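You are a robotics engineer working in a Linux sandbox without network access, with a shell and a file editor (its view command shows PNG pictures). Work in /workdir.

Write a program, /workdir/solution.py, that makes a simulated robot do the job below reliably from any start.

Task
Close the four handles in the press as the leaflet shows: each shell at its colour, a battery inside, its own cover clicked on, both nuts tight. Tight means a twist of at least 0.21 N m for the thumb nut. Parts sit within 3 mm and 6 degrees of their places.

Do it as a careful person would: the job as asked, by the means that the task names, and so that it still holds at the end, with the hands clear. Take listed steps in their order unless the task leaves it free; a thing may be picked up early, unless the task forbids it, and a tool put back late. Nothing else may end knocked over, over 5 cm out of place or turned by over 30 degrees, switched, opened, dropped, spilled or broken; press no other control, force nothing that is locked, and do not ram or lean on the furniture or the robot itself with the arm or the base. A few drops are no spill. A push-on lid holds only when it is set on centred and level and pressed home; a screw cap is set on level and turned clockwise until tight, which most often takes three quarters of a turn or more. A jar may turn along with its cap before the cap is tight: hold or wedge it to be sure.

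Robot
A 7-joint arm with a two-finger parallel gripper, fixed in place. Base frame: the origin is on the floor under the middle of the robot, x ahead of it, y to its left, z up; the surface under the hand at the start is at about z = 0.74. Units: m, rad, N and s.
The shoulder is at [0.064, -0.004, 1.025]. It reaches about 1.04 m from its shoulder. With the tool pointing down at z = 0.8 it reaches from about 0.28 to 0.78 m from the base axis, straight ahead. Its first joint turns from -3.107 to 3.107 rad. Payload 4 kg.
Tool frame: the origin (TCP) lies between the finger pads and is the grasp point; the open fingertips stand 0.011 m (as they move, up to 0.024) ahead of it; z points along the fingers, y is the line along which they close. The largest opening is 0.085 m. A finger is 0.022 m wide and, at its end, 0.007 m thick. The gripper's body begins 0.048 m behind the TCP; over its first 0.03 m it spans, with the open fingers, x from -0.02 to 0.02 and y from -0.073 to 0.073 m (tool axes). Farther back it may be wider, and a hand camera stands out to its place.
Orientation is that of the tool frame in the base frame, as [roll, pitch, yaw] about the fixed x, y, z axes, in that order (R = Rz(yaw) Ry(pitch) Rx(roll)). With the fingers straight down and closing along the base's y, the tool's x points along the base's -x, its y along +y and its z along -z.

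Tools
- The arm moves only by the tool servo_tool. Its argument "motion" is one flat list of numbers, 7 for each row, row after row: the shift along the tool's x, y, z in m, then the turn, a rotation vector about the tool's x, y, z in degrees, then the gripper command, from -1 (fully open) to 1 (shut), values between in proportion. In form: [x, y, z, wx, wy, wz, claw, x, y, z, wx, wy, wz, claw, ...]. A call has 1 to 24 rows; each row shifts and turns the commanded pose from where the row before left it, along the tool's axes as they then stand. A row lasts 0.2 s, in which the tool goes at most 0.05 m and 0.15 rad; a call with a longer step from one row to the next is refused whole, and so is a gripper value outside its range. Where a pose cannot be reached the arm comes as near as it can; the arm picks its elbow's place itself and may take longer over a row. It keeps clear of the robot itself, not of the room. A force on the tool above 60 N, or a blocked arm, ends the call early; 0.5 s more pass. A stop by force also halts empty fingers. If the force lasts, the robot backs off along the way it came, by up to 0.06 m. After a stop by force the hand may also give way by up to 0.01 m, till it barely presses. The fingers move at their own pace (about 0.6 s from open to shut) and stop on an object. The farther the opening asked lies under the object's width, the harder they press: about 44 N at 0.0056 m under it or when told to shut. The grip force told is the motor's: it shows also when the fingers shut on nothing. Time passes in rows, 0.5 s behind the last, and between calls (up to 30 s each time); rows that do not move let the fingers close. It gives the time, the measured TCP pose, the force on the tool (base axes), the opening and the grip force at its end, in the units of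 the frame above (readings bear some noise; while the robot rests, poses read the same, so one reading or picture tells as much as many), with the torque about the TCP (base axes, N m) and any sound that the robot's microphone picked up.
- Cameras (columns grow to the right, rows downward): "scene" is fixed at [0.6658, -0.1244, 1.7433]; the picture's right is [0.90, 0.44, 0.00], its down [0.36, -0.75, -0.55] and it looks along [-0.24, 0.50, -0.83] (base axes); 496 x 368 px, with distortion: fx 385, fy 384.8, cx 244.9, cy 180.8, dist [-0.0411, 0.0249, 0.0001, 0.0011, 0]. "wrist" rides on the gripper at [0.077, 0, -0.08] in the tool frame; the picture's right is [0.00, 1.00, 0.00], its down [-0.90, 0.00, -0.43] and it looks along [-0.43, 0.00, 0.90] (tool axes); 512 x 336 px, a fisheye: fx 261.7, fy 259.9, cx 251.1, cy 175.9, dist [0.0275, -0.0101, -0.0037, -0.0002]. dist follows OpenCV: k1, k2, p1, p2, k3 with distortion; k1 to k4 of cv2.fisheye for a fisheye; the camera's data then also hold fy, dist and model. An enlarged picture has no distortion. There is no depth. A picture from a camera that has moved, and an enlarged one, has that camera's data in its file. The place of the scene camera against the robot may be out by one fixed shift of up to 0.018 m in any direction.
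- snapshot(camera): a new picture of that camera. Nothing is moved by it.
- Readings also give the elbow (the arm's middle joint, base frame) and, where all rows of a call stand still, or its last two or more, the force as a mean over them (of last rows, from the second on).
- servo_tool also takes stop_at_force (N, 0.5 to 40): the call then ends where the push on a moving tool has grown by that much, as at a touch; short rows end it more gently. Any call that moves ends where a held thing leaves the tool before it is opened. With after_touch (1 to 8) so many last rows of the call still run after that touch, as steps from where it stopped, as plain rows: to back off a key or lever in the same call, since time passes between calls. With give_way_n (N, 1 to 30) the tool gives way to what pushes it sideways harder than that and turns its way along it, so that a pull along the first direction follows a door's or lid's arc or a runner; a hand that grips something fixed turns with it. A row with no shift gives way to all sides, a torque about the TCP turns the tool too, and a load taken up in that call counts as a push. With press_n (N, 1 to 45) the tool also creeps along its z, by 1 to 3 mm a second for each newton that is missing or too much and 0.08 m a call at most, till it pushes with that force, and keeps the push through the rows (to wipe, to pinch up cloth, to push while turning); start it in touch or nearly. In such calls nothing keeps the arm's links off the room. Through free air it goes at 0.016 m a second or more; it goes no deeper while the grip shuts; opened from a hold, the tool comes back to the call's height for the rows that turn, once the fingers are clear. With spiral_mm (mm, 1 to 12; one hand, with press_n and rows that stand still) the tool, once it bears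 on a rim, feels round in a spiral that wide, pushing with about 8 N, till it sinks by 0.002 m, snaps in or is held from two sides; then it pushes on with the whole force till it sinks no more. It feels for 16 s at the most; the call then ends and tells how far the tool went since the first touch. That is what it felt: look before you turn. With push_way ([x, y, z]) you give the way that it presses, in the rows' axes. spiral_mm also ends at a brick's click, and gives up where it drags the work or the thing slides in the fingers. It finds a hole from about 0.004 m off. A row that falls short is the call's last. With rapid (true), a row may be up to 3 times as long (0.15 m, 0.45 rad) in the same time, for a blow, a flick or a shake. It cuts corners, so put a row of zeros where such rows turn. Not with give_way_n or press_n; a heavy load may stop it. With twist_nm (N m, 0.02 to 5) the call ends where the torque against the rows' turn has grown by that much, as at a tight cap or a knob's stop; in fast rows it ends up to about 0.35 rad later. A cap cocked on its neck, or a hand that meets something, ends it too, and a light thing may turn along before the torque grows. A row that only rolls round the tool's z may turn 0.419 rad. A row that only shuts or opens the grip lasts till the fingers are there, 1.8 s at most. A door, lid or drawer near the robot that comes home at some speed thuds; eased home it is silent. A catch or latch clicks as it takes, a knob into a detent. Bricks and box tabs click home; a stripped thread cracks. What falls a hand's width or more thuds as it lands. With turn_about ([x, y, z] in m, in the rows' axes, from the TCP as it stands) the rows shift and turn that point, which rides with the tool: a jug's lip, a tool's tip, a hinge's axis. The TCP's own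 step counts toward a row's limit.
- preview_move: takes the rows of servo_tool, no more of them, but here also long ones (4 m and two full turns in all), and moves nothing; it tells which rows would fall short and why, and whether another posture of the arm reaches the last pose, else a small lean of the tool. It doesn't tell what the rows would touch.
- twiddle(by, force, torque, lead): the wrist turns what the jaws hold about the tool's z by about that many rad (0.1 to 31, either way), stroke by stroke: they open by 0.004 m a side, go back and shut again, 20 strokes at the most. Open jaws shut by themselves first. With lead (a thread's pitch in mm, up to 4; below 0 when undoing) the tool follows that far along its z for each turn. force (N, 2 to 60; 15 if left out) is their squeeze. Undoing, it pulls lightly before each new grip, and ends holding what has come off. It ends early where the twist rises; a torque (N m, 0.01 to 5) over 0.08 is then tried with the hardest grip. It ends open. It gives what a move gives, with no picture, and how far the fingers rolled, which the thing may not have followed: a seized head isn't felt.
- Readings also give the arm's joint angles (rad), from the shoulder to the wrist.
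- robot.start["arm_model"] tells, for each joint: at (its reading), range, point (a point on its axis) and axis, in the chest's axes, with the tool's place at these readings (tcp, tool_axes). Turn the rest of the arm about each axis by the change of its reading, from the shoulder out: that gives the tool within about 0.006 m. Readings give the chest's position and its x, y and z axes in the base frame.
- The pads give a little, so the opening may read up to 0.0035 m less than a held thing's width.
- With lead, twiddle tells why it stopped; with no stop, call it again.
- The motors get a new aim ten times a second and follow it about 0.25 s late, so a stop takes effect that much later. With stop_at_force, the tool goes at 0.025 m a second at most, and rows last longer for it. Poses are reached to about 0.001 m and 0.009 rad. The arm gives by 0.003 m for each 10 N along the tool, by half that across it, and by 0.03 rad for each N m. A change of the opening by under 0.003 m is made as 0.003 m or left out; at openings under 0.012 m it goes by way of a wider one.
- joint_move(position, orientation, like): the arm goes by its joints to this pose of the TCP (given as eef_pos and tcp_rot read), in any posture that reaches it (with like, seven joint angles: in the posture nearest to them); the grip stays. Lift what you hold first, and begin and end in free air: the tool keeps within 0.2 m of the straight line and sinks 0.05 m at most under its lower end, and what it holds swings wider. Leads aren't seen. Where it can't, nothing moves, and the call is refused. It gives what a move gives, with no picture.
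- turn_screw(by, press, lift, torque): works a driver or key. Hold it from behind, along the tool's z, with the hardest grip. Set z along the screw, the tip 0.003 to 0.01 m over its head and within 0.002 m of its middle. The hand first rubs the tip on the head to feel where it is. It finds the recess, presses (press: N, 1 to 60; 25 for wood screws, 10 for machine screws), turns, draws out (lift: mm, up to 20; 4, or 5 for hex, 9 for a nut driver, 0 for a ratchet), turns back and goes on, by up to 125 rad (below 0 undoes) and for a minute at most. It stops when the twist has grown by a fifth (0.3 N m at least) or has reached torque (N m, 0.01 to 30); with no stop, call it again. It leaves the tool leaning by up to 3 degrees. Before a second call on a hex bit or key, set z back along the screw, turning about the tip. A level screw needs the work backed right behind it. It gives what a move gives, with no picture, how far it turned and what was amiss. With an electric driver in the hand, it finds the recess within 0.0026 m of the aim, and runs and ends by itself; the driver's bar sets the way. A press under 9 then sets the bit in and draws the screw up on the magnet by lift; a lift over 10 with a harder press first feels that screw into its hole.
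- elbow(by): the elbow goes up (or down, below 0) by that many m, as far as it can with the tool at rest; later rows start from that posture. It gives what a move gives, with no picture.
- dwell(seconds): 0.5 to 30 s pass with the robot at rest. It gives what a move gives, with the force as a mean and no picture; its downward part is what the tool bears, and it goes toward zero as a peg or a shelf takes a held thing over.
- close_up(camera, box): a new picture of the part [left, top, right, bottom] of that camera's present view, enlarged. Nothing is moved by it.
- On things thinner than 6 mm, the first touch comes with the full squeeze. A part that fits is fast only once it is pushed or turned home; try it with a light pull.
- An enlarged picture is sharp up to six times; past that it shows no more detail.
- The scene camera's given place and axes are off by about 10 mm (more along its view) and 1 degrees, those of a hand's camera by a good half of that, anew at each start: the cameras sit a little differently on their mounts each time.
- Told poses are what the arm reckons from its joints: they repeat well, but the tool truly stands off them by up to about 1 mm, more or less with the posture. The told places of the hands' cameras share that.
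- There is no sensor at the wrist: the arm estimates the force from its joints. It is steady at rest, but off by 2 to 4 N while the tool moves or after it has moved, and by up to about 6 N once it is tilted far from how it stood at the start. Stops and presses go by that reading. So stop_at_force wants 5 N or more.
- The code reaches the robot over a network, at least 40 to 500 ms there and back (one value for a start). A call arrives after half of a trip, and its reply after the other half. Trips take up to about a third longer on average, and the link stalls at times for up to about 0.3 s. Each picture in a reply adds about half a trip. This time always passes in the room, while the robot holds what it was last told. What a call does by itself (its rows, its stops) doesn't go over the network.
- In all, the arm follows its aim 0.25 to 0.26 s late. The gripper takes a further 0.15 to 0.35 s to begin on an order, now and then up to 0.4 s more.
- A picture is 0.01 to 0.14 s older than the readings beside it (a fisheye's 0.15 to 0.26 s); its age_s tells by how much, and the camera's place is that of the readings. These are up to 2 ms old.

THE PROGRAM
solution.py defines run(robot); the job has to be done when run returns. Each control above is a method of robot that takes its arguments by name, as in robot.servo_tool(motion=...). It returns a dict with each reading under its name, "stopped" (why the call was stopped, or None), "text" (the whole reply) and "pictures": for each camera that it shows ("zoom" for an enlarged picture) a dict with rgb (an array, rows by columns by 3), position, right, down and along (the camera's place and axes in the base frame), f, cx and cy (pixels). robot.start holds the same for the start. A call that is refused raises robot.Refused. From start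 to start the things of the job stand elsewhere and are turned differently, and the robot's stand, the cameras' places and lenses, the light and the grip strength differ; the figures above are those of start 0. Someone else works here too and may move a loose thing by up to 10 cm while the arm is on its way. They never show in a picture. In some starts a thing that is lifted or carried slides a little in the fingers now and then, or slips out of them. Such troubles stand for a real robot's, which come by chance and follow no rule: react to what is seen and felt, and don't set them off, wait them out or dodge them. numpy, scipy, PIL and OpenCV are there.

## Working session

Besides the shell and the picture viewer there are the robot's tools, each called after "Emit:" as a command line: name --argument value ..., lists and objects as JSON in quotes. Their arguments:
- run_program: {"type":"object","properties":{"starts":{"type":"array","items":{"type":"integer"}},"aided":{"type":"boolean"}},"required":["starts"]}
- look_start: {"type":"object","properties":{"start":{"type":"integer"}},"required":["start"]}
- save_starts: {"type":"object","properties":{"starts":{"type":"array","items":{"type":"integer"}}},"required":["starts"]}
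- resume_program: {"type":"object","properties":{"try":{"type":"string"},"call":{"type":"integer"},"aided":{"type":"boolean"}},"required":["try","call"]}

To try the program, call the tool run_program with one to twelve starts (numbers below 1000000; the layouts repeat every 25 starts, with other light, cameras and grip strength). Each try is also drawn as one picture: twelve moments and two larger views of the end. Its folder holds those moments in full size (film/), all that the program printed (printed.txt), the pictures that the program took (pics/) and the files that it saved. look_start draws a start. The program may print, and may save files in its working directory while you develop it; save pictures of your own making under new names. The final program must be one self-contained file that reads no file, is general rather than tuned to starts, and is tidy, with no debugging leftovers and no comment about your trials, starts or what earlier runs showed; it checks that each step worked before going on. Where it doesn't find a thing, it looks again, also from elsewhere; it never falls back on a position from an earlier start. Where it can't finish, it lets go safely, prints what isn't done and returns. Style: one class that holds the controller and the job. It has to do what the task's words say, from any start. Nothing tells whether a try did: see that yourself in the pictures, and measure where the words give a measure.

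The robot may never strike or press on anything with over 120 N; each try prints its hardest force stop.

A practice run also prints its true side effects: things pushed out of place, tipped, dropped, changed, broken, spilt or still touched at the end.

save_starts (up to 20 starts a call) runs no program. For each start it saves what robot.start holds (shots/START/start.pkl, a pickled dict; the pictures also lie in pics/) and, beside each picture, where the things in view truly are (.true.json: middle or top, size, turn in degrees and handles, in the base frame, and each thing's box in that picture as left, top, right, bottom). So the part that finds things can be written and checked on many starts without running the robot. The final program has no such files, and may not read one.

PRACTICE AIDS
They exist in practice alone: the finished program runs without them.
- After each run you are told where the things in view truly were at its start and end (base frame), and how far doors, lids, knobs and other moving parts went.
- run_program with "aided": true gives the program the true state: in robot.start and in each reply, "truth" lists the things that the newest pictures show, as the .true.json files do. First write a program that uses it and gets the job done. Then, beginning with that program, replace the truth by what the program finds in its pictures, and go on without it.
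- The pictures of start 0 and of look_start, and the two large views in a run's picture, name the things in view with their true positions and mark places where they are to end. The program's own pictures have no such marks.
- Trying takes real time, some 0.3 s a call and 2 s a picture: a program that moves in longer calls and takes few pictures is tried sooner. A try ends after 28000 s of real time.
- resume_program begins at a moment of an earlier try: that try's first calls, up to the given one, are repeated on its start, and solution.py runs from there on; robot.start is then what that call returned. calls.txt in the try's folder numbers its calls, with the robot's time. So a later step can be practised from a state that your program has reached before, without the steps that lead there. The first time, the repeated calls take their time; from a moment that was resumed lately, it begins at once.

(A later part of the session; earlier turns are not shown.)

```bash
cd /workdir; cat src/c_arm.py src/d_vision.py
```

```text
# ---------------------------------------------------------------- the arm and its hand

DOWN = pose(rx=180)
CAMERA_PLACE = np.array([77, 0, -80])
FULLY_OPEN = 85
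ROW_SHIFT, ROW_TURN = 46, 8
GRID_CORNER, GRID_SIZE = np.array([-550, -800]), (1200, 1600)


def fingertip(opening):
    """How far the fingertips stand ahead of the TCP."""
    return 24 - 57.15 * (0.996 - np.sqrt(1 - (opening / 114.3 - 0.09) ** 2))


def finger_blocks(opening):
    y, z = opening / 2, fingertip(opening)
    links = ((11, 0, 7, 0, 8), (11, 0, 11, 8, 36), (19, -1, 13, 35, 70), (13, 13, 32, 42, 70))
    return [(-x, x, s * (y + y0), s * (y + y1), z - z1, z - z0) for s in SIDES for x, y0, y1, z0, z1 in links]


@cache
def hand_points(opening, step):
    """Points on the fingers, the gripper's body, the cameras and the wrist, in the tool's frame."""
    bulk = ((-20, 20, -73, 73, -78, -48), (-46, 46, -46, 46, -260, -78), (46, 104, -24, 24, -125, -66),
            (-72, -46, -26, 26, -135, -88), (46, 85, -52, 52, -215, -140))
    return np.vstack([lattice(*b, step) for b in finger_blocks(opening)] + [lattice(*b, 16) for b in bulk])


def arm_measures(start):
    model = start['arm_model']
    joints = 1000 * np.array([*model['point'], model['tcp']])
    shoulder = 1000 * np.array(start['chest position']) + [joints[0, 0], joints[0, 1], joints[1, 2]]
    return Item(shoulder=shoulder, lengths=norm(np.diff(joints[1::2], axis=0), axis=1))


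def joint_angles(arm, T):
    """The joint angles that put the tool at T with the elbow up."""
    upper, fore, hand = arm.lengths
    wrist = T[..., :3, 3] - hand * T[..., :3, 2] - arm.shoulder
    reach = norm(wrist, axis=-1)
    turn = np.arctan2(wrist[..., 1], wrist[..., 0])
    bend = np.arccos(np.clip((reach ** 2 - upper ** 2 - fore ** 2) / (2 * upper * fore), -1, 1))
    lean = np.arccos(wrist[..., 2] / reach) - np.arctan2(fore * np.sin(bend), upper + fore * np.cos(bend))
    M = pose(ry=-np.degrees(lean + bend)) @ pose(rz=-np.degrees(turn)) @ T @ pose(rz=180)
    sign = np.where(M[..., 0, 2] < 0, -1, 1)
    return np.stack([turn, lean, 0 * turn, bend, -np.arctan2(sign * M[..., 1, 2], sign * M[..., 0, 2]),
                     sign * np.arccos(np.clip(M[..., 2, 2], -1, 1)),
                     -np.arctan2(sign * M[..., 2, 1], -sign * M[..., 2, 0])], -1)


def reachable(arm, T, slack=0):
    q = abs(joint_angles(arm, T))
    return ((q[..., 3] > 0.4 - slack) & (q[..., 3] < 2.47 + slack / 4) & (q[..., 4] < 1.2 + 2 * slack)
            & (q[..., 5] < 1.9 + slack / 2) & (q[..., 6] < 2.75 + slack))


def bearing(arm, T):
    return np.degrees(np.arctan2(T[1, 3] - arm.shoulder[1], T[0, 3] - arm.shoulder[0]))


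def route(arm, A, B, lift=0, pull=0):
    """The way of the tool from A to B, bowed upward and toward the robot, as a function of 0 to 1.

    The tool turns the way round that the last joint allows."""
    def split(T):
        axis = np.cross([0, 0, -1], T[:3, 2])
        tilt = axis * slant(T) / max(norm(axis), 1e-9)
        return tilt, heading(pose(0, 0, 0, *-tilt) @ T)

    (tilt_a, yaw_a), (tilt_b, yaw_b) = split(A), split(B)
    turn = wrap(yaw_b - yaw_a)
    if abs(turn) > 20:
        turn = wrap(yaw_b - bearing(arm, B)) - wrap(yaw_a - bearing(arm, A)) + wrap(bearing(arm, B) - bearing(arm, A))
    inward = (arm.shoulder - (A[:3, 3] + B[:3, 3]) / 2) * [1, 1, 0]
    bow = pull * inward / norm(inward) + [0, 0, lift]

    def at(s):
        place = A[:3, 3] + np.outer(s, B[:3, 3] - A[:3, 3]) + np.outer(1 - (2 * s - 1) ** 6, bow)
        return pose(*place.T, *(tilt_a + np.outer(s, tilt_b - tilt_a)).T) @ pose(rz=yaw_a + s * turn) @ DOWN
    return at


def waypoints(way, shift=ROW_SHIFT, turn=ROW_TURN):
    """Poses along a way, one for each row, with a soft start and a soft end."""
    s = np.linspace(0, 1, 200)
    T = way(s)
    steps = inv(T[:-1]) @ T[1:]
    turns = np.degrees(Rotation.from_matrix(steps[:, :3, :3]).magnitude())
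    effort = np.r_[0, np.cumsum(np.maximum(norm(steps[:, :3, 3], axis=1) / shift, turns / turn) + 1e-9)]
    rows = np.arange(np.ceil(effort[-1] + 1.6))
    done = np.cumsum(np.minimum(np.minimum(rows, rows[::-1]) * 0.4 + 0.4, 1))
    return way(np.interp(done / done[-1] * effort[-1], effort, s))


def height_map(frame, bodies, margin):
    """The heights of convex bodies, widened by a margin, on a grid of 1 mm in the press's frame."""
    heights = np.full(GRID_SIZE, -PLATE_HEIGHT, np.float32)
    for points in sorted((moved(inv(frame), points) for points in bodies), key=lambda points: points[:, 2].max()):
        hull = cv2.convexHull(np.int32(np.rint(16 * (points[:, :2] - GRID_CORNER)[:, ::-1])))
        cv2.fillConvexPoly(heights, hull, float(points[:, 2].max()), shift=4)
    return Item(frame=frame, heights=cv2.dilate(heights, cv2.getStructuringElement(cv2.MORPH_ELLIPSE, (2 * margin + 1,) * 2)))


def headroom(ground, T, points):
    """How far the points of a body at pose T stay above a height map."""
    P = moved(inv(ground.frame) @ T, points)
    cell = np.clip(np.rint(P[..., :2] - GRID_CORNER).astype(int), 0, np.subtract(GRID_SIZE, 1))
    return (P[..., 2] - ground.heights[cell[..., 0], cell[..., 1]]).min(-1)


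# ---------------------------------------------------------------- pictures

def make_view(picture, mount=np.eye(4)):
    """A picture in linear light (red, green, blue and their maximum) with its camera's pose."""
    told = pose(*1000 * np.asarray(picture['position']))
    told[:3, :3] = Rotation.from_matrix(np.c_[picture['right'], picture['down'], picture['along']]).as_matrix()
    light = (picture['rgb'].astype(np.float32) / 255) ** 2.2
    hidden = np.pad(np.zeros(np.subtract(light.shape[:2], 8), np.uint8), 4, constant_values=1)
    if picture.get('model') == 'fisheye':
        rows, columns = np.indices(hidden.shape)
        hidden[np.hypot(columns - picture['cx'], rows - picture['cy']) > 1.03 * picture['f']] = 1
    return Item(lens=picture, told=told, pose=told @ mount, light=np.dstack([light, light.max(2)]), hidden=hidden)


def remounted(view, mount):
    return Item(**{**vars(view), 'pose': view.told @ mount})


def pixels(lens, local):
    """Where points, given in a camera's frame, lie in its picture."""
    x, y, z = np.moveaxis(local, -1, 0)
    if lens.get('model') == 'fisheye':
        radius = np.hypot(x, y) + 1e-9
        angle = np.minimum(np.arctan2(radius, z), 1.5)
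        scale = angle * np.polyval([*lens['dist'][::-1], 1], angle ** 2) / radius
        x, y = x * scale, y * scale
    else:
        z = np.maximum(z, np.hypot(x, y) / 5 + 1e-9)
        x, y = x / z, y / z
        if lens.get('model'):
            k1, k2, p1, p2, k3 = lens['dist']
            r2 = x * x + y * y
            gain = np.polyval([k3, k2, k1, 1], r2)
            x, y = x * gain + 2 * p1 * x * y + p2 * (r2 + 2 * x * x), y * gain + p1 * (r2 + 2 * y * y) + 2 * p2 * x * y
    return np.stack([lens['f'] * x + lens['cx'], lens.get('fy', lens['f']) * y + lens['cy']], -1) - 0.5


def project(view, points):
    return pixels(view.lens, moved(inv(view.pose), points))


def sample(image, uv, how=cv2.INTER_LINEAR):
    """An image's values at a grid of pixel positions."""
    return cv2.remap(image, uv.astype(np.float32), None, how, borderMode=cv2.BORDER_REPLICATE)


def covered(mask, uv):
    return sample(mask, uv[None], cv2.INTER_NEAREST)[0] > 0


def pixel_size(view, T):
    return norm(T[:3, 3] - view.pose[:3, 3]) / view.lens['f']


def outline(view, points, T, step):
    """A closed chain of points round the outline of a convex part at pose T, in the part's frame."""
    if is_solid(points):
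        local = moved(inv(view.pose) @ T, points)
        flat = local[:, :2] / np.maximum(local[:, 2:], 1)
        points = points[cv2.convexHull(flat.astype(np.float32), returnPoints=False)[:, 0]]
    ends = np.roll(points, -1, 0)
    counts = np.maximum(norm(ends - points, axis=1) / step, 1).astype(int)
    side = np.repeat(np.arange(len(points)), counts)
    along = (np.arange(len(side)) - (np.cumsum(counts) - counts)[side]) / counts[side]
    return points[side] + (ends - points)[side] * along[:, None]


def fill(mask, uv):
    cv2.fillPoly(mask, [np.rint(16 * uv).astype(np.int32)], 1, shift=4)


def without(view, bodies):
    """The same view with all that lies in line with these convex bodies left out."""
    hidden = view.hidden.copy()
    for points in bodies:
        fill(hidden, project(view, outline(view, points, np.eye(4), 8)))
    return Item(**{**vars(view), 'hidden': hidden})


def share_in_view(view, points):
    return 1 - covered(view.hidden, project(view, points)).mean()


def colour_at(view, points):
    """The middle colour, in linear light, of those of the points that show."""
    uv = project(view, points)
    shown = ~covered(view.hidden, uv)
    return np.median(sample(view.light, uv[None])[0, shown if shown.any() else slice(None), :3], 0)


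def tint(colour):
    """Hue, saturation and value."""
    return cv2.cvtColor(np.float32([[colour]]) ** (1 / 2.2), cv2.COLOR_RGB2HSV)[0, 0]


# ---------------------------------------------------------------- fitting shapes to pictures

def edge_points(view, shape, T, spacing=4):
    """Points on a shape's outlines that should show, with their normals in the picture."""
    solids, rows = view.hidden.copy(), []
    top = max(points[:, 2].max() for points, _ in shape)
    for points, contrast in shape:
        chain = outline(view, points, T, spacing * pixel_size(view, T))
        uv = project(view, moved(T, chain))
        if is_solid(points):
            fill(solids, uv)
        if contrast is not UNSEEN:
            along = np.roll(uv, -1, 0) - uv
            turn = np.sign(np.sum(uv[:, 0] * along[:, 1] - uv[:, 1] * along[:, 0]))
            normal = turn * along[:, ::-1] * [1, -1] / (norm(along, axis=1)[:, None] + 1e-9)
            marks = np.tile([contrast, is_solid(points), points[:, 2].min() == top], (len(uv), 1))
            rows.append(np.c_[(chain + np.roll(chain, -1, 0)) / 2, uv + along / 2, normal, marks])
    rows = np.vstack(rows)
    uv, normal, solid, on_top = rows[:, 3:5], rows[:, 5:7], rows[:, 8] > 0, rows[:, 9] > 0
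    inner, outer = uv - 2 * normal, uv + 2.5 * normal
    unseen = (covered(view.hidden, inner) | covered(view.hidden, outer)
              | ~on_top & (covered(solids, outer) | ~solid & covered(solids, inner)))
    rows = rows[~unseen]
    return Item(points=rows[:, :3], normal=rows[:, 5:7], contrast=rows[:, 7], shown=1 - unseen.mean())


def edge_strength(rise, contrast):
    """How well outward changes of colour agree with the contrast that is expected."""
    return np.where(contrast == ANY, norm(rise[..., :3], axis=-1) / 1.5, -contrast * rise[..., 3])


def nearest_edges(view, edges, T, reach):
    """Where the best edge lies on each point's normal, within reach pixels, and whether there is one."""
    uv, normal = project(view, moved(T, edges.points)), edges.normal
    offsets = np.arange(-reach - 2.5, reach + 2.6, 0.25)
    line = uv[:, None] + normal[:, None] * offsets[:, None]
    profile = sum(sample(view.light, line + side * normal[:, None, ::-1] * [1, -1], cv2.INTER_CUBIC) for side in (-1, 0, 1))
    profile = cv2.GaussianBlur(profile / 3, (17, 1), 2.8)
    strength = edge_strength(2 * (profile[:, 2:] - profile[:, :-2]), edges.contrast[:, None])[:, 8:-8]
    offsets, level = offsets[10:-10], profile[:, 10:-10, 3]
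    before, middle, after = strength[:, :-2], strength[:, 1:-1], strength[:, 2:]
    peaks = (middle > before) & (middle >= after) & (middle > 0.025 * (level + 0.03))
    best = np.arange(len(uv)), (peaks * middle / (level + 0.03) / (1 + (offsets / reach) ** 2)).argmax(1)
    shift = 0.125 * (before - after)[best] / np.minimum((before - 2 * middle + after)[best], -1e-9)
    return uv + normal * (offsets[best[1]] + shift)[:, None], peaks[best]


def rough_fit(views, shape, T, spread, blurs=(3, 2, 1.2), tries=1500, pivot=np.eye(4)):
    """Tries poses round T, in ever smaller spreads, for the one whose outlines lie best on edges.

    The spread is given for shifts along and turns about the axes of the pivot, a frame on the shape."""
    random, best = np.random.default_rng(0), np.zeros(6)

    def at(v):
        return T @ pivot @ pose(*v) @ inv(pivot)

    for stage, blur in enumerate(blurs):
        steps = best + random.uniform(-1, 1, (tries, 6)) * spread / 3 ** stage
        steps[0], score = best, 0
        for view in views:
            edges = edge_points(view, shape, at(best), 8)
            if len(edges.points):
                soft = np.log(cv2.GaussianBlur(view.light, (0, 0), blur) + 0.02)
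                uv = project(view, moved(at(steps.T), edges.points))
                rise = sample(soft, uv + blur * edges.normal) - sample(soft, uv - blur * edges.normal)
                score = score + np.tanh(edge_strength(rise, edges.contrast) / 0.25).sum(1)
        best = steps[np.argmax(score)]
    return at(best)


def fine_fit(views, shape, T, spread, reaches=(4, 2.5, 2), pivot=np.eye(4), mount_spread=np.zeros(6)):
    """Least-squares fit of a shape's pose, and of the camera's mount if that has a spread.

    Gives the pose, the mount's correction, the share of outline points that lie on an edge
    and the share that could be seen."""
    scale = np.r_[spread, mount_spread].astype(float)
    free, v, share, shown = np.flatnonzero(scale), np.zeros(12), 0, 0

    def at(v):
        return T @ pivot @ pose(*v[:6]) @ inv(pivot)

    def misfit(v, matches):
        T_now, mount = at(v), pose(*v[6:])
        return np.concatenate([np.sum((pixels(view.lens, moved(inv(view.pose @ mount) @ T_now, points)) - uv) * normal, 1)
                               for view, points, uv, normal in matches])

    for reach in reaches:
        matches, expected, shown = [], 0, 0
        for view in views:
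            turned = Item(**{**vars(view), 'pose': view.pose @ pose(*v[6:])})
            edges = edge_points(turned, shape, at(v))
            if len(edges.points):
                uv, found = nearest_edges(turned, edges, at(v), reach)
                matches.append((view, edges.points[found], uv[found], edges.normal[found]))
                expected, shown = expected + len(found), max(shown, edges.shown)
        if sum(len(match[1]) for match in matches) < 8:
            share = 0
            break
        errors = misfit(v, matches)
        slopes = np.array([(misfit(v + 0.01 * np.eye(12)[i], matches) - errors) / 0.01 for i in free]).T
        change, prior = np.zeros(len(free)), 1 / scale[free] ** 2
        for width in np.geomspace(reach / 2, reach / 5, 6):
            weighted = slopes.T / (1 + ((errors + slopes @ change) / width) ** 2)
            change = -np.linalg.solve(weighted @ slopes + np.diag(prior), weighted @ errors + prior * v[free])
        v[free] += change
        share = np.sum(abs(errors + slopes @ change) < 0.6 * reach) / expected
    return Item(pose=at(v), mount=pose(*v[6:]), share=share, shown=shown)


def proposals(view, shape, turn, window, half, step, count):
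    """The poses, level with a square window, at which a shape seen from above lies best on edges.

    The flux of the picture's unit gradients through an outline is the sum of their divergence
    inside it, so one correlation scores all places for one turn."""
    top = max(points[:, 2].max() for points, _ in shape)
    radius = int(max(norm(points[:, :2], axis=1).max() for points, _ in shape) / step) + 3
    axis = np.arange(-half, half + step, step)
    x, y = np.meshgrid(axis, axis)
    uv = project(view, moved(window, np.c_[x.ravel(), y.ravel(), np.full(x.size, top)])).reshape(x.shape + (2,))
    blur = max(0.4 * step / pixel_size(view, window), 0.3)
    image = np.log(cv2.GaussianBlur(sample(cv2.GaussianBlur(view.light[..., 3], (0, 0), blur), uv), (0, 0), 0.6) + 0.02)
    gy, gx = np.gradient(image)
    gain = (sample(view.hidden, uv, cv2.INTER_NEAREST) == 0) / np.sqrt(gx ** 2 + gy ** 2 + 0.06 ** 2)
    flux = np.float32(-np.gradient(gx * gain, axis=1) - np.gradient(gy * gain, axis=0))

    size, centre = 8 * (2 * radius + 1), 8 * radius + 3.5
    layers = np.zeros((2, size, size), np.uint8)
    for points, contrast in shape:
        fill(layers[int(contrast == DARK)], cv2.convexHull(np.float32(points[:, :2] * 8 / step + centre))[:, 0])
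    drawing = np.float32(layers[0]) - layers[1]
    length = np.hypot(*np.gradient(cv2.GaussianBlur(drawing, (0, 0), 1))).sum() / 8
    angles = np.linspace(0, turn, max(int(turn * radius / 100), 1), endpoint=False)
    score, angle_at = np.full(flux.shape, -1, np.float32), np.zeros(flux.shape)
    for angle in angles:
        turned = cv2.warpAffine(drawing, cv2.getRotationMatrix2D((centre, centre), -angle, 1), (size, size))
        kernel = cv2.resize(turned, (size // 8, size // 8), interpolation=cv2.INTER_AREA) / length
        now = cv2.filter2D(flux, -1, kernel, borderType=cv2.BORDER_CONSTANT)
        angle_at[now > score] = angle
        score = np.maximum(score, now)
    found = []
    for _ in range(count):
        at = np.unravel_index(score.argmax(), score.shape)
        found.append((score[at], window @ pose(x[at], y[at], rz=angle_at[at])))
        score[np.hypot(x - x[at], y - y[at]) < 20] = -1
    return found
```

```bash
cd /workdir; cat src/e_finding.py src/f_grasps.py
```

```text
# ---------------------------------------------------------------- finding things

def level(T):
    return pose(*T[:3, 3], rz=heading(T))


def refit_press(view, T, spread):
    """The press's pose in one picture, from a guess that may be some way off."""
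    T = rough_fit([view], PRESS, T, np.array([spread, spread, 1.5 * spread, 0, 0, spread / 4]), tries=400)
    return fine_fit([view], PRESS, T, [5, 5, 10, 1, 1, 2])


def find_press(view, window, half):
    """The press's pose if it shows in this window of a picture."""
    for _, T in proposals(view, [(PLATE, BRIGHT)], 180, window, half, 7, 5):
        fit = max((refit_press(view, T @ pose(rz=turn), 12) for turn in (0, 180)), key=lambda fit: fit.share)
        if fit.share > 0.82 and fit.shown > 0.3:
            return level(fit.pose)
    return None


def calibrate(views, press):
    """The wrist camera's true seat and the press's pose, from views of the press in several postures."""
    fits = [(view, refit_press(view, press, 16)) for view in views]
    fits = [(view, inv(view.pose) @ fit.pose) for view, fit in fits if fit.share > 0.7]
    if len(fits) < 4:
        return None

    def misfit(v):
        truly = moved(press @ pose(*v[:3], rz=v[3]), PLATE)
        return np.r_[np.ravel([moved(view.told @ pose(*v[4:]) @ seen, PLATE) - truly for view, seen in fits]), v[4:] / 20]

    v = least_squares(misfit, np.zeros(10), loss='soft_l1').x
    views = [remounted(view, pose(*v[4:])) for view, _ in fits]
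    fit = fine_fit(views, PRESS, press @ pose(*v[:3], rz=v[3]), [5, 5, 5, 0, 0, 2], mount_spread=[5, 5, 5, 1, 1, 1])
    return Item(press=fit.pose, mount=pose(*v[4:]) @ fit.mount) if fit.share > 0.75 else None


def find_leaflet(views, press):
    """The pose of the leaflet, which stands behind the press, and whether it was made out."""
    shape, guess = [(LEAFLET, BRIGHT)], press @ pose(170, 0, -PLATE_HEIGHT)
    views = [without(view, [moved(press, block(-75, 75, -179, 179, -PLATE_HEIGHT, 36))]) for view in views]
    T = rough_fit(views, shape, guess, np.array([70, 130, 0, 0, 0, 22]), blurs=(8, 4, 2), tries=2500)
    fit = fine_fit(views, shape, T, [10, 10, 0, 0, 0, 3])
    return fit.pose if fit.share > 0.5 else None


def hue_gap(a, b):
    return abs(wrap(a - b))


def patch(view, T, x0, x1, y0, y1, z):
    """Hue, saturation and value of a level rectangle on a thing."""
    return tint(colour_at(view, moved(T, lattice(x0, x1, y0, y1, z, z, min(x1 - x0, y1 - y0) / 3))))


def read_labels(views, press):
    """The colours of the four nests."""
    gaps = np.zeros((len(NEST_Y), len(HUES)))
    for view, (nest, y) in product(views, enumerate(NEST_Y)):
        hue, saturation, _ = patch(view, press, -70, -62, y - 22, y + 22, 0)
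        gaps[nest] += saturation * hue_gap(hue, np.array(list(HUES.values())))
    return [list(HUES)[k] for k in linear_sum_assignment(gaps)[1]]


def colour_of(view, kind, T):
    """The name of a thing's colour, or None if the colours there don't suit its kind."""
    if kind in ('shell', 'cover'):
        hue, saturation, _ = patch(view, T, -45, 15, -20, 20, KINDS[kind].size[2])
        name = min(HUES, key=lambda name: hue_gap(hue, HUES[name]))
        return name if saturation > 0.1 and hue_gap(hue, HUES[name]) < 40 else None
    if kind == 'battery':
        _, saturation, value = patch(view, T, -17, 17, -9, 9, 24)
        rim = [patch(view, T, -18, 18, y - 1, y + 1, 24)[2] for y in (-13.5, 13.5)]
        return 'black' if saturation < 0.25 and max(rim) < 0.9 * value and min(rim) < 0.75 * value else None
    if kind == 'bar':
        hue, saturation, value = patch(view, T, -140, 140, -7, 7, 17)
        ends = [s for s in SIDES if share_in_view(view, moved(T, disc(158 * s, 0, 17, 11))) == 1]
        holes = [patch(view, T, 158 * s - 2, 158 * s + 2, -2, 2, 17)[2] < 0.8 * value for s in ends]
        return 'red' if hue_gap(hue, 3) < 15 and saturation > 0.4 and holes and all(holes) else None
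    ring, top = (tint(colour_at(view, moved(T, disc(0, 0, 17, radius)))) for radius in (5, 11))
    return 'black' if hue_gap(ring[0], 42) < 25 and ring[1] > 0.15 and top[1] < 0.3 and top[2] < 1.1 * ring[2] else None


def obliqueness(view, T):
    return np.degrees(np.arctan2(apart(view.pose, T), view.pose[2, 3] - T[2, 3]))


def lying_spread(kind, shift, height, turn):
    """The spread of the pose of a thing that lies level."""
    return np.array([shift, shift, height, 0, 0, turn * {'nut': 0, 'bar': 0.3}.get(kind, 1)])


def follow(view, thing):
    """The fit of a thing that is looked for where it was last seen."""
    shape = KINDS[thing.kind].shape
    T = rough_fit([view], shape, thing.pose, lying_spread(thing.kind, 3, 0, 2), blurs=(1.5, 1), tries=200)
    return fine_fit([view], shape, T, lying_spread(thing.kind, 3, 0.4, 2), reaches=(2.5, 2))


def find_things(view, kind, window, half):
    """The things of one kind that lie in a square window of the table."""
    spec, found = KINDS[kind], []
    step = max(pixel_size(view, window), 2.5 if kind == 'bar' else 1.2)
    offers = [offer for height in spec.stands
              for offer in proposals(view, spec.shape, spec.turn, raised(window, height), half, step, 3 * spec.count + 3)]
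    for score, T in sorted(offers, key=lambda offer: -offer[0]):
        if score < spec.score or obliqueness(view, T) > 45 or any(apart(T, t.pose) < spec.size[0] / 3 for t in found):
            continue
        fits = []
        for turn in (0, 180) if spec.turn == 360 else (0,):
            spread = lying_spread(kind, 2, 0, 3) + [spec.size[0] / 5, 0, 0, 0, 0, 0]
            start = rough_fit([view], spec.shape, T @ pose(rz=turn), spread, blurs=(1.2, 0.8), tries=400)
            fits.append(fine_fit([view], spec.shape, start, lying_spread(kind, 3, 0.4, 3), reaches=(2.5, 2)))
        fit = max(fits, key=lambda fit: fit.share)
        colour = colour_of(view, kind, fit.pose)
        if colour and fit.share > spec.share and fit.shown > (0.4 if kind == 'bar' else 0.85 if kind == 'battery' else 0.65):
            found.append(Item(kind=kind, colour=colour, pose=fit.pose, blur=pixel_size(view, fit.pose) / fit.shown ** 2,
                              state='loose', spoilt=[]))
            view = without(view, [body(kind, fit.pose)])
    return found


# ---------------------------------------------------------------- ways to take hold

APPROACH = 60


def grasp(x, y, height, turn, pitch, width, opening, cost, final):
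    """A hold with the lowest corner of the fingertips at this height on the thing.

    A pitch lifts the camera's side of the hand. Only a final hold may bring a thing to its place."""
    middle = height + 11 * abs(np.sin(np.radians(pitch)))
    T = pose(x, y, middle, rz=turn) @ pose(ry=-pitch) @ DOWN @ pose(z=-fingertip(width))
    return Item(pose=T, height=height, width=width, opening=opening, final=final,
                cost=cost + abs(pitch) / 8 + max(20 + width - opening, 0) / 8)


@cache
def grasps(kind):
    """All holds on a kind of thing, the best first."""
    pitches = (0, 8, -8, 15, 22, 30, 38)
    holds = []
    if kind == 'shell':
        for x, height, turn, pitch, opening in product((-10, -20, -32, -40, 2, 14, 25), (9, 13, 16.5, 19), (0, 180),
                                                       pitches, (64, 56, 51)):
            holds.append(grasp(x, 0, height, turn, pitch, 44, opening, abs(x + 10) / 15 + (height - 9) ** 2 / 25 + turn / 90,
                               pitch < 20 and turn == 0))
        for pitch, turn in product(pitches[:-1], (0, 180)):
            shift = 6 * np.tan(np.radians(pitch)) * (1 - turn / 90)
            holds.append(grasp(-51.8, shift, 15, turn + 90, pitch, 1.5, 14, 6, False))
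            holds += [grasp(x + shift, 21.2 * s, 15, turn, pitch, 1.5, 14, 7, False) for x, s in product((-10, -25), SIDES)]
    elif kind == 'battery':
        for x, height, turn, pitch, opening in product((0, -9, 9), (12, 16), (0, 180), pitches, (58, 50, 45)):
            holds.append(grasp(x, 0, height, turn, pitch, 38, opening, abs(x) / 6 + (height - 12) / 2, pitch < 20))
        for y, height, turn, pitch, opening in product((0, -6, 6), (12, 16), (-90, 90), pitches, (73, 65, 60)):
            holds.append(grasp(0, y, height, turn, pitch, 53, opening, 1 + abs(y) / 6 + (height - 12) / 2, False))
    elif kind == 'cover':
        for x, height, turn, pitch, opening in product((-5, -12, 4, -20), (-2, 0.6), (0, 180), pitches[:-2], (62, 55, 51)):
            holds.append(grasp(x, 0, height, turn, pitch, 44, opening, abs(x + 5) / 10 + 2 * (height > 0) + turn / 90,
                               turn == 0))
    elif kind == 'bar':
        for x, turn, opening in product((0, -12, 12, -25, 25), (0, 180), (42, 32)):
            holds.append(grasp(x, 0, 5, turn, 0, 22, opening, abs(x) / 5, True))
    else:
        for turn, height, pitch, opening in product(range(0, 360, 15), (3, 7), pitches, (52, 42)):
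            holds.append(grasp(0, 0, height, turn, pitch, 32, opening, (height - 3) / 2, pitch == 0))
    return sorted(holds, key=lambda hold: hold.cost)


def alike(kind, T):
    """The poses in which a thing looks as it does at T."""
    return T @ pose(rz=np.arange(0, 360, KINDS[kind].turn or 15))


def workable(arm, T):
    """Whether the tool reaches T and can come down to it from above."""
    return reachable(arm, T) & reachable(arm, raised(T, APPROACH))


def twist_cost(arm, T):
    return (joint_angles(arm, T)[..., 6] / 2) ** 2


def hand_clears(ground, T, hold, opening):
    return all(headroom(ground, T, hand_points(span, 4)) > 0.5 for span in (hold.width, opening))


def release_pose(kind, place, hold):
    """The tool's pose for letting go. A battery is let go with the fingertips just over the shell's rim."""
    return raised(place @ hold, max(26.5 - moved(hold, hand_points(38, 4))[:, 2].min(), 0) if kind == 'battery' else 0)
```

```bash
cd /workdir; cat src/g_job.py
```

```text
# ---------------------------------------------------------------- the controller and the job

class HandlePressJob:
    """Drives the robot through the leaflet's steps, checking each of them."""

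    def __init__(self, robot):
        self.robot, self.state = robot, robot.start
        self.arm = arm_measures(robot.start)
        self.mount, self.bias = np.eye(4), np.zeros(3)
        self.aim = self.tool()
        self.camera = inv(self.aim) @ make_view(robot.start['pictures']['wrist']).told
        self.opening = FULLY_OPEN
        self.press = self.leaflet = self.held = None
        self.things, self.fixtures, self.table, self.nests = [], [], [], []
        self.snaps = 0

    # ------------------------------------------------------------ moving

    def tool(self):
        """The tool's measured pose."""
        T = pose(*1000 * np.array(self.state['eef_pos']) + self.bias)
        T[:3, :3] = Rotation.from_euler('xyz', self.state['tcp_rot']).as_matrix()
        return T

    def width(self):
        return 1000 * self.state['grip_width']

    def servo(self, poses=(), rest=0, **options):
        """Takes the tool through poses, a row for each, and rests. Gives the reason if it was stopped."""
        chain = [self.aim, *poses]
        chain += chain[-1:] * rest
        claw = 1 - 2 * self.opening / FULLY_OPEN
        rows = [[*vector(inv(A) @ B) / [1000, 1000, 1000, 1, 1, 1], claw] for A, B in zip(chain, chain[1:])]
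        for first in range(0, len(rows), 24):
            self.state = self.robot.servo_tool(motion=np.ravel(rows[first:first + 24]).tolist(), **options)
            self.snaps += 'snap' in str(self.state.get('heard'))
            if self.state['stopped']:
                self.aim = self.tool()
                return self.state['stopped']
        self.aim = chain[-1]
        return None

    def settle(self):
        """At rest in free air the commanded pose is where the tool is."""
        miss = vector(inv(self.aim) @ self.tool())
        if norm(miss[:3]) > 1.5 or norm(miss[3:]) > 0.7:
            self.aim = self.tool()

    def straight(self, T, rest=0, shift=ROW_SHIFT, **options):
        return self.servo(waypoints(route(self.arm, self.aim, T), shift), rest, **options)

    def swing(self, T):
        """Goes to T by the joints, into the posture with the elbow up."""
        try:
            self.state = self.robot.joint_move(position=((T[:3, 3] - self.bias) / 1000).tolist(),
                                               orientation=Rotation.from_matrix(T[:3, :3]).as_euler('xyz').tolist(),
                                               like=joint_angles(self.arm, T).tolist())
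        except self.robot.Refused:
            return False
        self.aim = T
        self.servo(rest=1)
        self.settle()
        return True

    def obstacles(self, but=None):
        return self.fixtures + [body(t.kind, t.pose) for t in self.things if t is not but and t.state != 'held']

    def moving_points(self):
        """Points on the hand and on what it holds."""
        if not self.held:
            return hand_points(self.opening, 8)
        x, y, z = KINDS[self.held.kind].size
        return np.vstack([hand_points(self.held.hold.width, 8),
                          moved(self.held.in_hand, lattice(-x / 2, x / 2, -y / 2, y / 2, 0, z, 8))])

    def over(self, T, least=APPROACH):
        """The lowest pose straight over T from which the hand and its load are free to travel."""
        ground, points = height_map(self.press, self.obstacles(), 10), self.moving_points()
        while least < 130 and headroom(ground, raised(T, least), points) < 10 and reachable(self.arm, raised(T, least + 4), 0.1):
            least += 4
        return raised(T, least)

    def travel(self, T):
        """Goes to T through free air by the lowest way that clears all that is known."""
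        ground, points = height_map(self.press, self.obstacles(), 10), self.moving_points()
        best = None
        for lift, pull in sorted(product((0, 20, 40, 70, 110), (0, 40, 90, 160)), key=sum):
            way = route(self.arm, self.aim, T, lift, pull)
            poses = waypoints(way, 10, 4)
            room = headroom(ground, np.array([self.aim, *poses]), points)
            lack = max(min(8, room[0] - 1, room[-1] - 1) - room.min(), 0) + np.sum(~reachable(self.arm, poses, 0.2))
            if best is None or lack < best[0]:
                best = lack, way
            if lack == 0:
                break
        stopped = self.servo(waypoints(best[1]), rest=2)
        if not stopped:
            self.settle()
        return stopped

    def set_fingers(self, opening):
        self.opening = opening
        self.servo(rest=3)

    # ------------------------------------------------------------ looking

    def look(self, at=None):
        """A picture from the wrist, enlarged round these points if any."""
        if at is None:
            picture = self.robot.snapshot(camera='wrist')['pictures']['wrist']
        else:
            lens = self.robot.start['pictures']['wrist']
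            uv = pixels(lens, moved(inv(self.tool() @ self.camera @ self.mount), at))
            limit = np.array(lens['rgb'].shape[1::-1])
            half = np.clip(np.ptp(uv, axis=0).max() / 2 + 12, 60, 145)
            centre = np.clip((uv.min(0) + uv.max(0)) / 2, half, limit - half)
            box = np.r_[centre - half, centre + half].astype(int).tolist()
            picture = self.robot.close_up(camera='wrist', box=box)['pictures']['zoom']
        view = make_view(picture, self.mount)
        view.tool = self.tool()
        grow = np.array([-1, 1, 0, 0, 0, 1])
        return without(view, [moved(view.tool, block(*b + grow)) for b in finger_blocks(self.width())])

    def viewpoint(self, target, distance, turn=0, pitch=15):
        """A reachable tool pose from which the wrist camera sees the target's origin clear of the fingers."""
        sight = CAMERA_PLACE + distance * np.array([-np.sin(0.35), 0, np.cos(0.35)])
        poses = (pose(*target[:3, 3], rz=bearing(self.arm, target) + turn) @ pose(ry=-pitch - np.array([0, 5, -8, 10, -15, 18, 25, 35]))
                 @ DOWN @ pose(*-sight))
        return poses[reachable(self.arm, poses).argmax()]

    def look_from(self, *viewpoint):
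        self.opening = FULLY_OPEN
        self.travel(self.viewpoint(*viewpoint))
        return self.look()

    def locate_press(self):
        """Finds the press and gives the wrist's picture of it from above."""
        level_with_plate = pose(z=TABLE_Z + PLATE_HEIGHT)
        guess = find_press(make_view(self.robot.start['pictures']['scene']), level_with_plate @ pose(400, 100), 650)
        sweep = [level_with_plate @ pose(rz=angle) @ pose(550) for angle in (45, 0, -45, 90, -90)]
        for target in ([] if guess is None else [guess]) + sweep:
            target = pose(*target[:2, 3], level_with_plate[2, 3])
            if self.swing(self.viewpoint(target, 370)):
                view = self.look()
                self.press = find_press(view, target, 330)
                if self.press is not None:
                    self.press[2, 3] = level_with_plate[2, 3]
                    return view
        raise RuntimeError('the press was not found')

    def survey(self):
        """Finds the press, the true seat of the wrist camera, the leaflet and the loose things."""
        views = [self.locate_press()]
        self.fixtures = press_bodies(self.press) + leaflet_bodies(self.press @ pose(130, 0, -PLATE_HEIGHT))
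        for spread in (1, 0.7, 1.2):
            for x, y, distance, turn, pitch in ((20, -330, 350, 0, 15), (0, -60, 210, -55, 0), (20, -50, 220, 0, 25),
                                                (0, 50, 200, 0, -5), (0, 60, 210, 55, 0), (20, 330, 350, 0, 15)):
                views.append(self.look_from(self.press @ pose(x, y * spread), distance, turn * spread, pitch))
            seat = calibrate(views, self.press)
            if seat:
                break
        else:
            raise RuntimeError('the press could not be measured')
        self.press, self.mount = seat.press, seat.mount
        self.align_readings(views)
        views = [remounted(view, self.mount) for view in views]
        self.nests = [Item(colour=colour, y=y, shell=self.press @ pose(0, y) @ SHELL_IN_NEST)
                      for colour, y in zip(read_labels(views, self.press), NEST_Y)]
        self.leaflet = find_leaflet(views, self.press)
        if self.leaflet is not None:
            self.fixtures = press_bodies(self.press) + leaflet_bodies(self.leaflet)
            self.table += [moved(self.leaflet, LEAFLET[:2])]
        self.table += [moved(self.press, PLATE)]
        for view in (views[-1], views[1], views[0]):
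            self.observe(view)

    def align_readings(self, views):
        """Finds the fixed shift between the told poses of the tool and those of its camera."""
        terms = np.vstack([np.c_[np.eye(3), view.tool[:3, :3]] for view in views])
        shifts = np.concatenate([view.told[:3, 3] - view.tool[:3, 3] for view in views])
        self.bias, self.camera[:3, 3] = np.linalg.lstsq(terms, shifts, rcond=None)[0].reshape(2, 3)
        self.aim = pose(*self.bias) @ self.aim

    def loose(self, kind):
        return [thing for thing in self.things if thing.kind == kind and thing.state == 'loose']

    def forget(self, thing):
        thing.state = 'gone'
        self.things = [t for t in self.things if t is not thing]

    def observe(self, view):
        """Brings the list of loose things up to date with what a picture shows."""
        fixed = [moved(self.press, PLATE)] + [body(t.kind, t.pose) for t in self.things if t.state == 'placed']
        view = without(view, fixed + ([] if self.leaflet is None else [moved(self.leaflet, LEAFLET)]))
        for thing in [thing for kind in KINDS for thing in self.loose(kind)]:
            spec = KINDS[thing.kind]
            shown = edge_points(view, spec.shape, thing.pose).shown
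            if shown > 0.3 and obliqueness(view, thing.pose) < 42:
                fit, blur = follow(view, thing), pixel_size(view, thing.pose) / shown ** 2
                if fit.share > 0.85 * spec.share:
                    if blur < 1.2 * thing.blur and thing.kind != 'bar':
                        thing.pose, thing.blur = fit.pose, blur
                elif shown > 0.6:
                    self.forget(thing)
        table_z = self.press[2, 3] - PLATE_HEIGHT
        reach = (view.pose[2, 3] - table_z) / -view.pose[2, 2]
        window = pose(*(view.pose[:2, 3] + reach * view.pose[:2, 2]), table_z)
        for kind in KINDS:
            if sum(thing.kind == kind and thing.state == 'placed' for thing in self.things) < KINDS[kind].count:
                rest = without(view, [body(t.kind, t.pose, 1) for t in self.things])
                for thing in find_things(rest, kind, window, min(0.9 * reach, 330)):
                    self.take_note(thing)

    def take_note(self, thing):
        """Adds a thing that was newly seen, in place of what was known of it."""
        x, y, _ = moved(inv(self.press), thing.pose[:3, 3])[0]
        if not (-330 < x < 330 and abs(y) < 640):
            return
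        for old in self.loose(thing.kind):
            if apart(old.pose, thing.pose) < 25 or thing.colour != 'black' and old.colour == thing.colour:
                self.forget(old)
        self.things.append(thing)
        self.table.append(body(thing.kind, thing.pose))
        if thing.kind == 'cover' and thing.pose[2, 3] > self.press[2, 3] - 5:
            self.fixtures += rest_bodies(thing.pose)

    def wanted(self, kind):
        """The loose things of a kind that have a place to go to."""
        return [thing for thing in self.loose(kind) if self.place_for(thing)]

    def search(self, kind):
        """Looks over the table from more and more sides until a wanted thing of this kind is seen."""
        spots = [self.press @ pose(x, y) for x, y in product((-150, 80), (-400, -140, 140, 400))]
        here = self.tool()
        spots = [pose(*here[:2, 3], self.press[2, 3])] + sorted(spots, key=lambda spot: apart(spot, here))
        for (distance, turn), spot in product(((290, 0), (240, 40)), spots):
            self.observe(self.look_from(spot, distance, turn))
            if self.wanted(kind):
                return
        raise RuntimeError(f'a {kind} was not found')

    # ------------------------------------------------------------ planning

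    def place_for(self, thing):
        """The open place that a thing belongs in, or None."""
        places = {
            'shell': [(nest, nest.shell) for nest in self.nests if nest.colour == thing.colour],
            'battery': [(nest, nest.shell @ BATTERY_IN_SHELL) for nest in self.nests],
            'cover': [(nest, nest.shell @ COVER_ON_SHELL) for nest in self.nests if nest.colour == thing.colour],
            'bar': [(None, self.press @ BAR_ON_STUDS)],
            'nut': [(None, self.press @ pose(x, y, NUT_ON_TIP)) for x, y in STUDS],
        }
        placed = [t for t in self.things if t.kind == thing.kind and t.state == 'placed']
        for nest, T in places[thing.kind]:
            if all(apart(t.pose, T) > 20 for t in placed):
                return Item(nest=nest, pose=T)
        return None

    def delivery(self, kind, place, hold, posts):
        """The turn of its place into which a thing can be put with this hold, or None."""
        goals = alike(kind, place.pose)
        tools = release_pose(kind, goals, hold.pose)
        for k in np.argsort(twist_cost(self.arm, tools))[:3]:
            if workable(self.arm, tools[k]) and hand_clears(posts, tools[k], hold, hold.width + 8):
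                return goals[k]
        return None

    def plan(self, thing):
        """The best hold on a thing, and the pose that it can be brought to with it, if any."""
        holds, place = grasps(thing.kind), self.place_for(thing)
        tools = thing.pose @ np.array([hold.pose for hold in holds])
        costs = np.array([hold.cost for hold in holds]) + twist_cost(self.arm, tools)
        for spoilt in thing.spoilt:
            costs += 3 * np.array([norm(vector(inv(spoilt) @ hold.pose)) < 7 for hold in holds])
        costs[~workable(self.arm, tools)] = np.inf
        grounds = [height_map(self.press, self.obstacles(but=thing), margin) for margin in (1, 2, 4, 7)]
        posts = height_map(self.press, press_bodies(self.press), 2)
        best = Item(cost=np.inf)
        for k in np.argsort(costs):
            if costs[k] >= best.cost:
                break
            hold = holds[k]
            room = sum(1 for _ in takewhile(lambda ground: hand_clears(ground, tools[k], hold, hold.opening), grounds))
            cost = costs[k] + (np.inf, 9, 3.5, 0.7, 0)[room]
            if cost < best.cost:
                goal = self.delivery(thing.kind, place, hold, posts) if hold.final else None
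                cost += 6 * (goal is None)
                if cost < best.cost:
                    best = Item(thing=thing, hold=hold, place=place, goal=goal, cost=cost)
        return best

    def free_spot(self, thing):
        """A spot on the table where the held thing can be set down and then be taken in a better hold."""
        x, y, turn = np.meshgrid(np.arange(-260, 140, 15), np.arange(-510, 511, 15), np.arange(0, 360, 20))
        spots = self.press @ pose(x.ravel(), y.ravel(), -PLATE_HEIGHT, rz=turn.ravel())
        hold = Item(pose=inv(thing.in_hand), width=thing.hold.width)
        again = next(hold for hold in grasps(thing.kind) if hold.height > 0)
        spots = spots[workable(self.arm, spots @ hold.pose) & workable(self.arm, raised(spots @ again.pose, 25))]
        known = cv2.convexHull(np.float32(np.vstack(self.table)[:, :2]))
        costs = (norm(spots[:, :2, 3] - thing.pose[:2, 3], axis=1) / 200 + norm(spots[:, :2, 3] - self.press[:2, 3], axis=1) / 300
                 + twist_cost(self.arm, spots @ hold.pose) + twist_cost(self.arm, spots @ again.pose))
        spots = spots[np.argsort(costs)]
        length, width, _ = KINDS[thing.kind].size
        foot = lattice(-length / 2, length / 2, -width / 2, width / 2, 1, 1, 10)
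        for margin, overhang in ((12, 0), (8, 10), (5, 20), (3, 30)):
            ground = height_map(self.press, self.obstacles(), margin)
            for spot in spots[headroom(ground, spots, foot) > 0]:
                if (all(cv2.pointPolygonTest(known, corner[:2].tolist(), True) > -overhang for corner in body(thing.kind, spot))
                        and hand_clears(ground, spot @ hold.pose, hold, hold.width + 12)
                        and hand_clears(ground, spot @ again.pose, again, again.opening)):
                    return spot
        return None

    # ------------------------------------------------------------ taking and putting

    def refresh_posture(self):
        """Brings the elbow back up if it has drifted."""
        if abs(self.state['joint angles'][2]) > 0.45:
            self.swing(self.aim)

    def measure_bar(self, bar):
        """Measures the bar from over its middle, where both holes show. Tells whether it is still there."""
        turn = wrap(2 * (heading(bar.pose) - 90 - bearing(self.arm, bar.pose))) / 2
        view = self.look_from(bar.pose, 250, turn, 10)
        self.observe(view)
        T = rough_fit([view], KINDS['bar'].shape, bar.pose, np.array([8, 3, 0, 0, 0, 1]), tries=300)
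        fit = fine_fit([view], KINDS['bar'].shape, T, lying_spread('bar', 3, 1, 2))
        if colour_of(view, 'bar', fit.pose) and fit.share > 0.8:
            bar.pose = fit.pose
        else:
            self.forget(bar)
        return bar.state == 'loose'

    def take(self, plan):
        """Looks at a thing from close by, grips and lifts it. Gives the plan that was followed, or None."""
        thing = plan.thing
        if thing.kind == 'bar' and not self.measure_bar(thing):
            return None
        self.opening = max(plan.hold.opening, 56)
        if self.travel(self.over(thing.pose @ plan.hold.pose)):
            return None
        self.refresh_posture()
        view = self.look()
        self.observe(view)
        fit = follow(view, thing)
        if thing.state != 'loose' or fit.share < 0.8 * KINDS[thing.kind].share:
            self.forget(thing)
            return None
        if thing.kind == 'bar':
            _, y, _, _, _, turn = vector(inv(thing.pose) @ fit.pose)
            if abs(y) > 2 or abs(turn) > 0.7:
                return None
            fit.pose = thing.pose @ pose(0, y, rz=turn)
        thing.pose = fit.pose
        plan = self.plan(thing)
        if plan.cost == np.inf:
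            return None
        hold, T = plan.hold, thing.pose @ plan.hold.pose
        start = self.over(T)
        if norm(vector(inv(self.aim) @ start)) > 12:
            self.travel(start)
        if abs(self.opening - hold.opening) > 8:
            self.set_fingers(hold.opening)
        self.opening = hold.opening
        thing.spoilt.append(hold.pose)
        self.straight(raised(T, KINDS[thing.kind].size[2] - hold.height + 8), rest=1)
        self.straight(T, stop_at_force=12)
        if self.tool()[2, 3] < T[2, 3] + 3:
            self.set_fingers(0)
            if abs(self.width() - hold.width) < 3.5:
                x, _, z = (inv(T) @ self.tool())[:3, 3]
                thing.state, thing.hold, thing.in_hand, self.held = 'held', hold, pose(-x, 0, -z) @ inv(hold.pose), thing
                self.straight(self.over(T, 35), shift=20)
                return plan if self.holding() else None
            self.set_fingers(hold.opening)
        self.straight(start, rest=1)
        self.settle()
        return None

    def holding(self):
        """Whether the thing is still in the fingers. If not, it is forgotten and the hand gets clear."""
        if self.held and (abs(self.width() - self.held.hold.width) > 4 or 'left' in (self.state['stopped'] or '')):
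            self.lose()
        return self.held is not None

    def lose(self):
        self.forget(self.held)
        self.held = None
        self.set_fingers(min(self.width() + 10, FULLY_OPEN))
        self.straight(self.over(self.aim, 20))
        self.observe(self.look_from(pose(*self.tool()[:2, 3], self.press[2, 3]), 250))

    def measure_in_hand(self, view):
        """Measures how the held thing sits in the fingers. Tells whether it was made out."""
        thing, pivot = self.held, self.held.hold.pose @ pose(z=fingertip(self.held.hold.width) - 6)
        shape, T = KINDS[thing.kind].shape, view.tool @ thing.in_hand
        along, turn = float(thing.kind != 'bar'), float(thing.kind != 'nut')
        spread = np.array([3 * along, 0.5, 2, 0.7, 3, 0.7 * turn])
        fits = [fine_fit([view], shape, T, spread, reaches=(6, 4, 3), pivot=pivot)]
        if fits[0].share < 0.85:
            for wide in (1, 2.5):
                start = rough_fit([view], shape, T, wide * np.array([6 * along, 0.4, 4, 0, 8, 0.4 * turn]), (6, 3, 1.5), 3000, pivot)
                fits.append(fine_fit([view], shape, start, spread, reaches=(6, 4, 3), pivot=pivot))
        fit = max(fits, key=lambda fit: fit.share)
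        if fit.share > 0.55:
            thing.in_hand = inv(view.tool) @ fit.pose
        return fit.share > 0.55

    def press_shift(self, view):
        """How far the press seems shifted from this posture, as a pose to put before what is known of it."""
        near = [body(t.kind, view.tool @ t.in_hand if t.state == 'held' else t.pose, 1) for t in self.things]
        fit = fine_fit([without(view, near)], PRESS, self.press, [0.7, 0.7, 0.5, 0, 0, 0.15], reaches=(5, 3, 2.5))
        return fit.pose @ inv(self.press) if fit.share > 0.6 and apart(fit.pose, self.press) < 3 else np.eye(4)

    def look_at_place(self, kind, goal):
        around = moved(level(goal), lattice(-45, 45, -45, 45, 0, 0, 45))
        return self.look(np.vstack([around] + ([body(kind, self.tool() @ self.held.in_hand)] if self.held else [])
                                   + [body(kind, goal)]))

    def release(self, T, gap=8):
        """Opens the fingers on the held thing, which is then at T, and lifts the hand clear."""
        thing, self.held = self.held, None
        thing.state, thing.pose, thing.spoilt = 'loose', T, []
        self.set_fingers(thing.hold.width + gap)
        self.straight(self.over(self.aim, 45), rest=2, shift=25)
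        self.settle()

    def set_aside(self):
        """Sets the held thing down on a free spot of the table."""
        thing = self.held
        spot = self.free_spot(thing)
        if spot is None:
            spot = level(thing.pose)
        self.travel(self.over(spot @ inv(thing.in_hand), 25))
        if not self.holding():
            return
        self.measure_in_hand(self.look(body(thing.kind, self.tool() @ thing.in_hand)))
        T = spot @ inv(thing.in_hand)
        if not reachable(self.arm, T, 0.15) or slant(T @ inv(self.aim)) > 12:
            T = pose(*spot[:3, 3] - (self.aim @ thing.in_hand)[:3, 3]) @ self.aim
        self.straight(raised(T, 20))
        self.straight(raised(T, -4), stop_at_force=7)
        if self.holding():
            self.release(spot, 12)
            thing.blur = np.inf

    def insert(self, goal):
        """Brings the held thing into its place, feeling for the bottom. Tells whether it got there."""
        thing = self.held
        kind = thing.kind
        entry, slack = {'shell': (38, 2.5), 'battery': (18, 2.5), 'cover': (12, 4.5), 'bar': (30, 3), 'nut': (6, 2.5)}[kind]
        nudges = [(x, 0) for x in (0, 3.5, -3.5, 7, -7)] if kind == 'bar' else [(0, 0), (0, 0), (0.8, 0), (-0.8, 0)]
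        for nudge in nudges:
            self.travel(self.over(release_pose(kind, goal, inv(thing.in_hand)), entry + 4))
            if not self.holding():
                return False
            view = self.look_at_place(kind, goal)
            if not self.measure_in_hand(view):
                return False
            hold = Item(pose=inv(thing.in_hand), width=thing.hold.width)
            T = release_pose(kind, self.press_shift(view) @ goal @ pose(*nudge), hold.pose)
            posts = height_map(self.press, press_bodies(self.press), 0)
            if not reachable(self.arm, T, 0.15) or not hand_clears(posts, raised(T, 1.5), hold, hold.width + 6):
                return False
            start = self.aim
            self.straight(raised(T, entry), rest=1, shift=15)
            self.straight(raised(T, 0 if kind == 'battery' else -3), stop_at_force=7 if kind == 'nut' else 11)
            if not self.holding():
                return False
            if self.tool()[2, 3] < T[2, 3] + slack:
                return True
            self.straight(raised(self.aim, start[2, 3] - self.aim[2, 3]), rest=1, shift=20)
            self.settle()
        return False

    def inspect(self, kind, goal):
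        """Where a thing that should be at the goal is seen, as the press is known. None if it isn't seen."""
        view = self.look_at_place(kind, goal)
        shift, shape = self.press_shift(view), KINDS[kind].shape
        spread = np.array([1.5, 1, 1.5, 1, 2, 1.5 * (kind != 'nut')])
        fits = [fine_fit([view], shape, shift @ goal, spread, reaches=(6, 4, 3))]
        if fits[0].share < 0.8:
            start = rough_fit([view], shape, raised(shift @ goal, 6), 5 * spread, (6, 3, 1.5), 4000)
            fits.append(fine_fit([view], shape, start, 2 * spread, reaches=(6, 4, 3)))
        fit = max(fits, key=lambda fit: fit.share)
        return inv(shift) @ fit.pose if fit.share > 0.55 else None

    def sits(self, thing, goal, height=2.5):
        """Whether the thing is seen to sit in its place. Notes where it is."""
        T = self.inspect(thing.kind, goal)
        if T is None:
            self.forget(thing)
            return False
        thing.pose = T
        return apart(T, goal) < 2.8 and abs(T[2, 3] - goal[2, 3]) < height and slant(T) < 4

    # ------------------------------------------------------------ the steps of the leaflet

    def click(self, cover, goal):
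        """Presses a cover home with the shut fingers. Tells whether it clicked."""
        T = goal @ pose(-8, 0, 6) @ DOWN @ pose(z=-fingertip(0))
        self.set_fingers(0)
        self.straight(raised(T, 10))
        self.straight(raised(T, -2), stop_at_force=7)
        for force in (18, 30, 45):
            if not self.snaps:
                self.servo(rest=8, press_n=force)
        self.aim = self.tool()
        self.straight(raised(T, 75), rest=2)
        self.settle()
        return self.snaps > 0

    def tighten(self, T):
        """Turns the nut under the tool until the twist is reached. Tells whether it was."""
        for _ in range(6):
            self.state = self.robot.twiddle(by=31, force=15, torque=0.32, lead=1.25)
            self.opening, self.aim = 44, self.tool()
            if 'torque' in (self.state['stopped'] or ''):
                return True
            self.straight(raised(T, self.aim[2, 3] - T[2, 3]), rest=1, shift=10)
        return False

    def fit_one(self, plan):
        """Takes one thing to its place, or to a spot from which it can be, and checks the outcome."""
        plan = self.take(plan)
        if not plan:
            return
        thing, goal = plan.thing, plan.goal
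        self.snaps = 0
        if goal is None or not self.insert(goal):
            if self.held:
                self.set_aside()
            return
        if thing.kind == 'nut':
            tight = self.tighten(self.aim)
            goal = raised(goal, NUT_ON_BAR - NUT_ON_TIP)
            self.release(goal, 12)
            done = self.sits(thing, goal) and tight
        elif thing.kind == 'bar':
            self.release(goal)
            done = True
        else:
            self.release(goal)
            done = self.sits(thing, goal, 4 if thing.kind == 'cover' else 2.5)
            if done and thing.kind == 'cover':
                done = self.click(thing, goal)
        if done:
            thing.state = 'placed'
            if thing.kind == 'shell':
                x, y = np.clip((inv(goal) @ thing.pose)[:2, 3], -0.7, 0.7)
                plan.place.nest.shell = goal @ pose(x, y)

    def missing(self, kind):
        return KINDS[kind].count - sum(thing.kind == kind and thing.state == 'placed' for thing in self.things)

    def fit_all(self, kind):
        for _ in range(4 * KINDS[kind].count + 6):
            if not self.missing(kind):
                return
            if not self.wanted(kind):
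                self.search(kind)
            plan = min((self.plan(thing) for thing in self.wanted(kind)), key=lambda plan: plan.cost)
            if plan.cost == np.inf:
                raise RuntimeError(f'no hold was found on a {kind}')
            self.fit_one(plan)
        if self.missing(kind):
            raise RuntimeError(f'a {kind} could not be put in its place')

    def run(self):
        try:
            self.survey()
            for kind in KINDS:
                self.fit_all(kind)
            print('Done: four handles are closed and clamped, and both nuts are tight.')
        except (RuntimeError, self.robot.Refused) as trouble:
            print(f'Stopped, as {trouble}. Not done:', ', '.join(f'{self.missing(kind)} x {kind}' for kind in KINDS if self.missing(kind)))
            if self.held:
                self.set_aside()
        if self.press is not None:
            self.opening = FULLY_OPEN
            self.travel(self.viewpoint(self.press @ pose(-120), 300))


def run(robot):
    HandlePressJob(robot).run()
```

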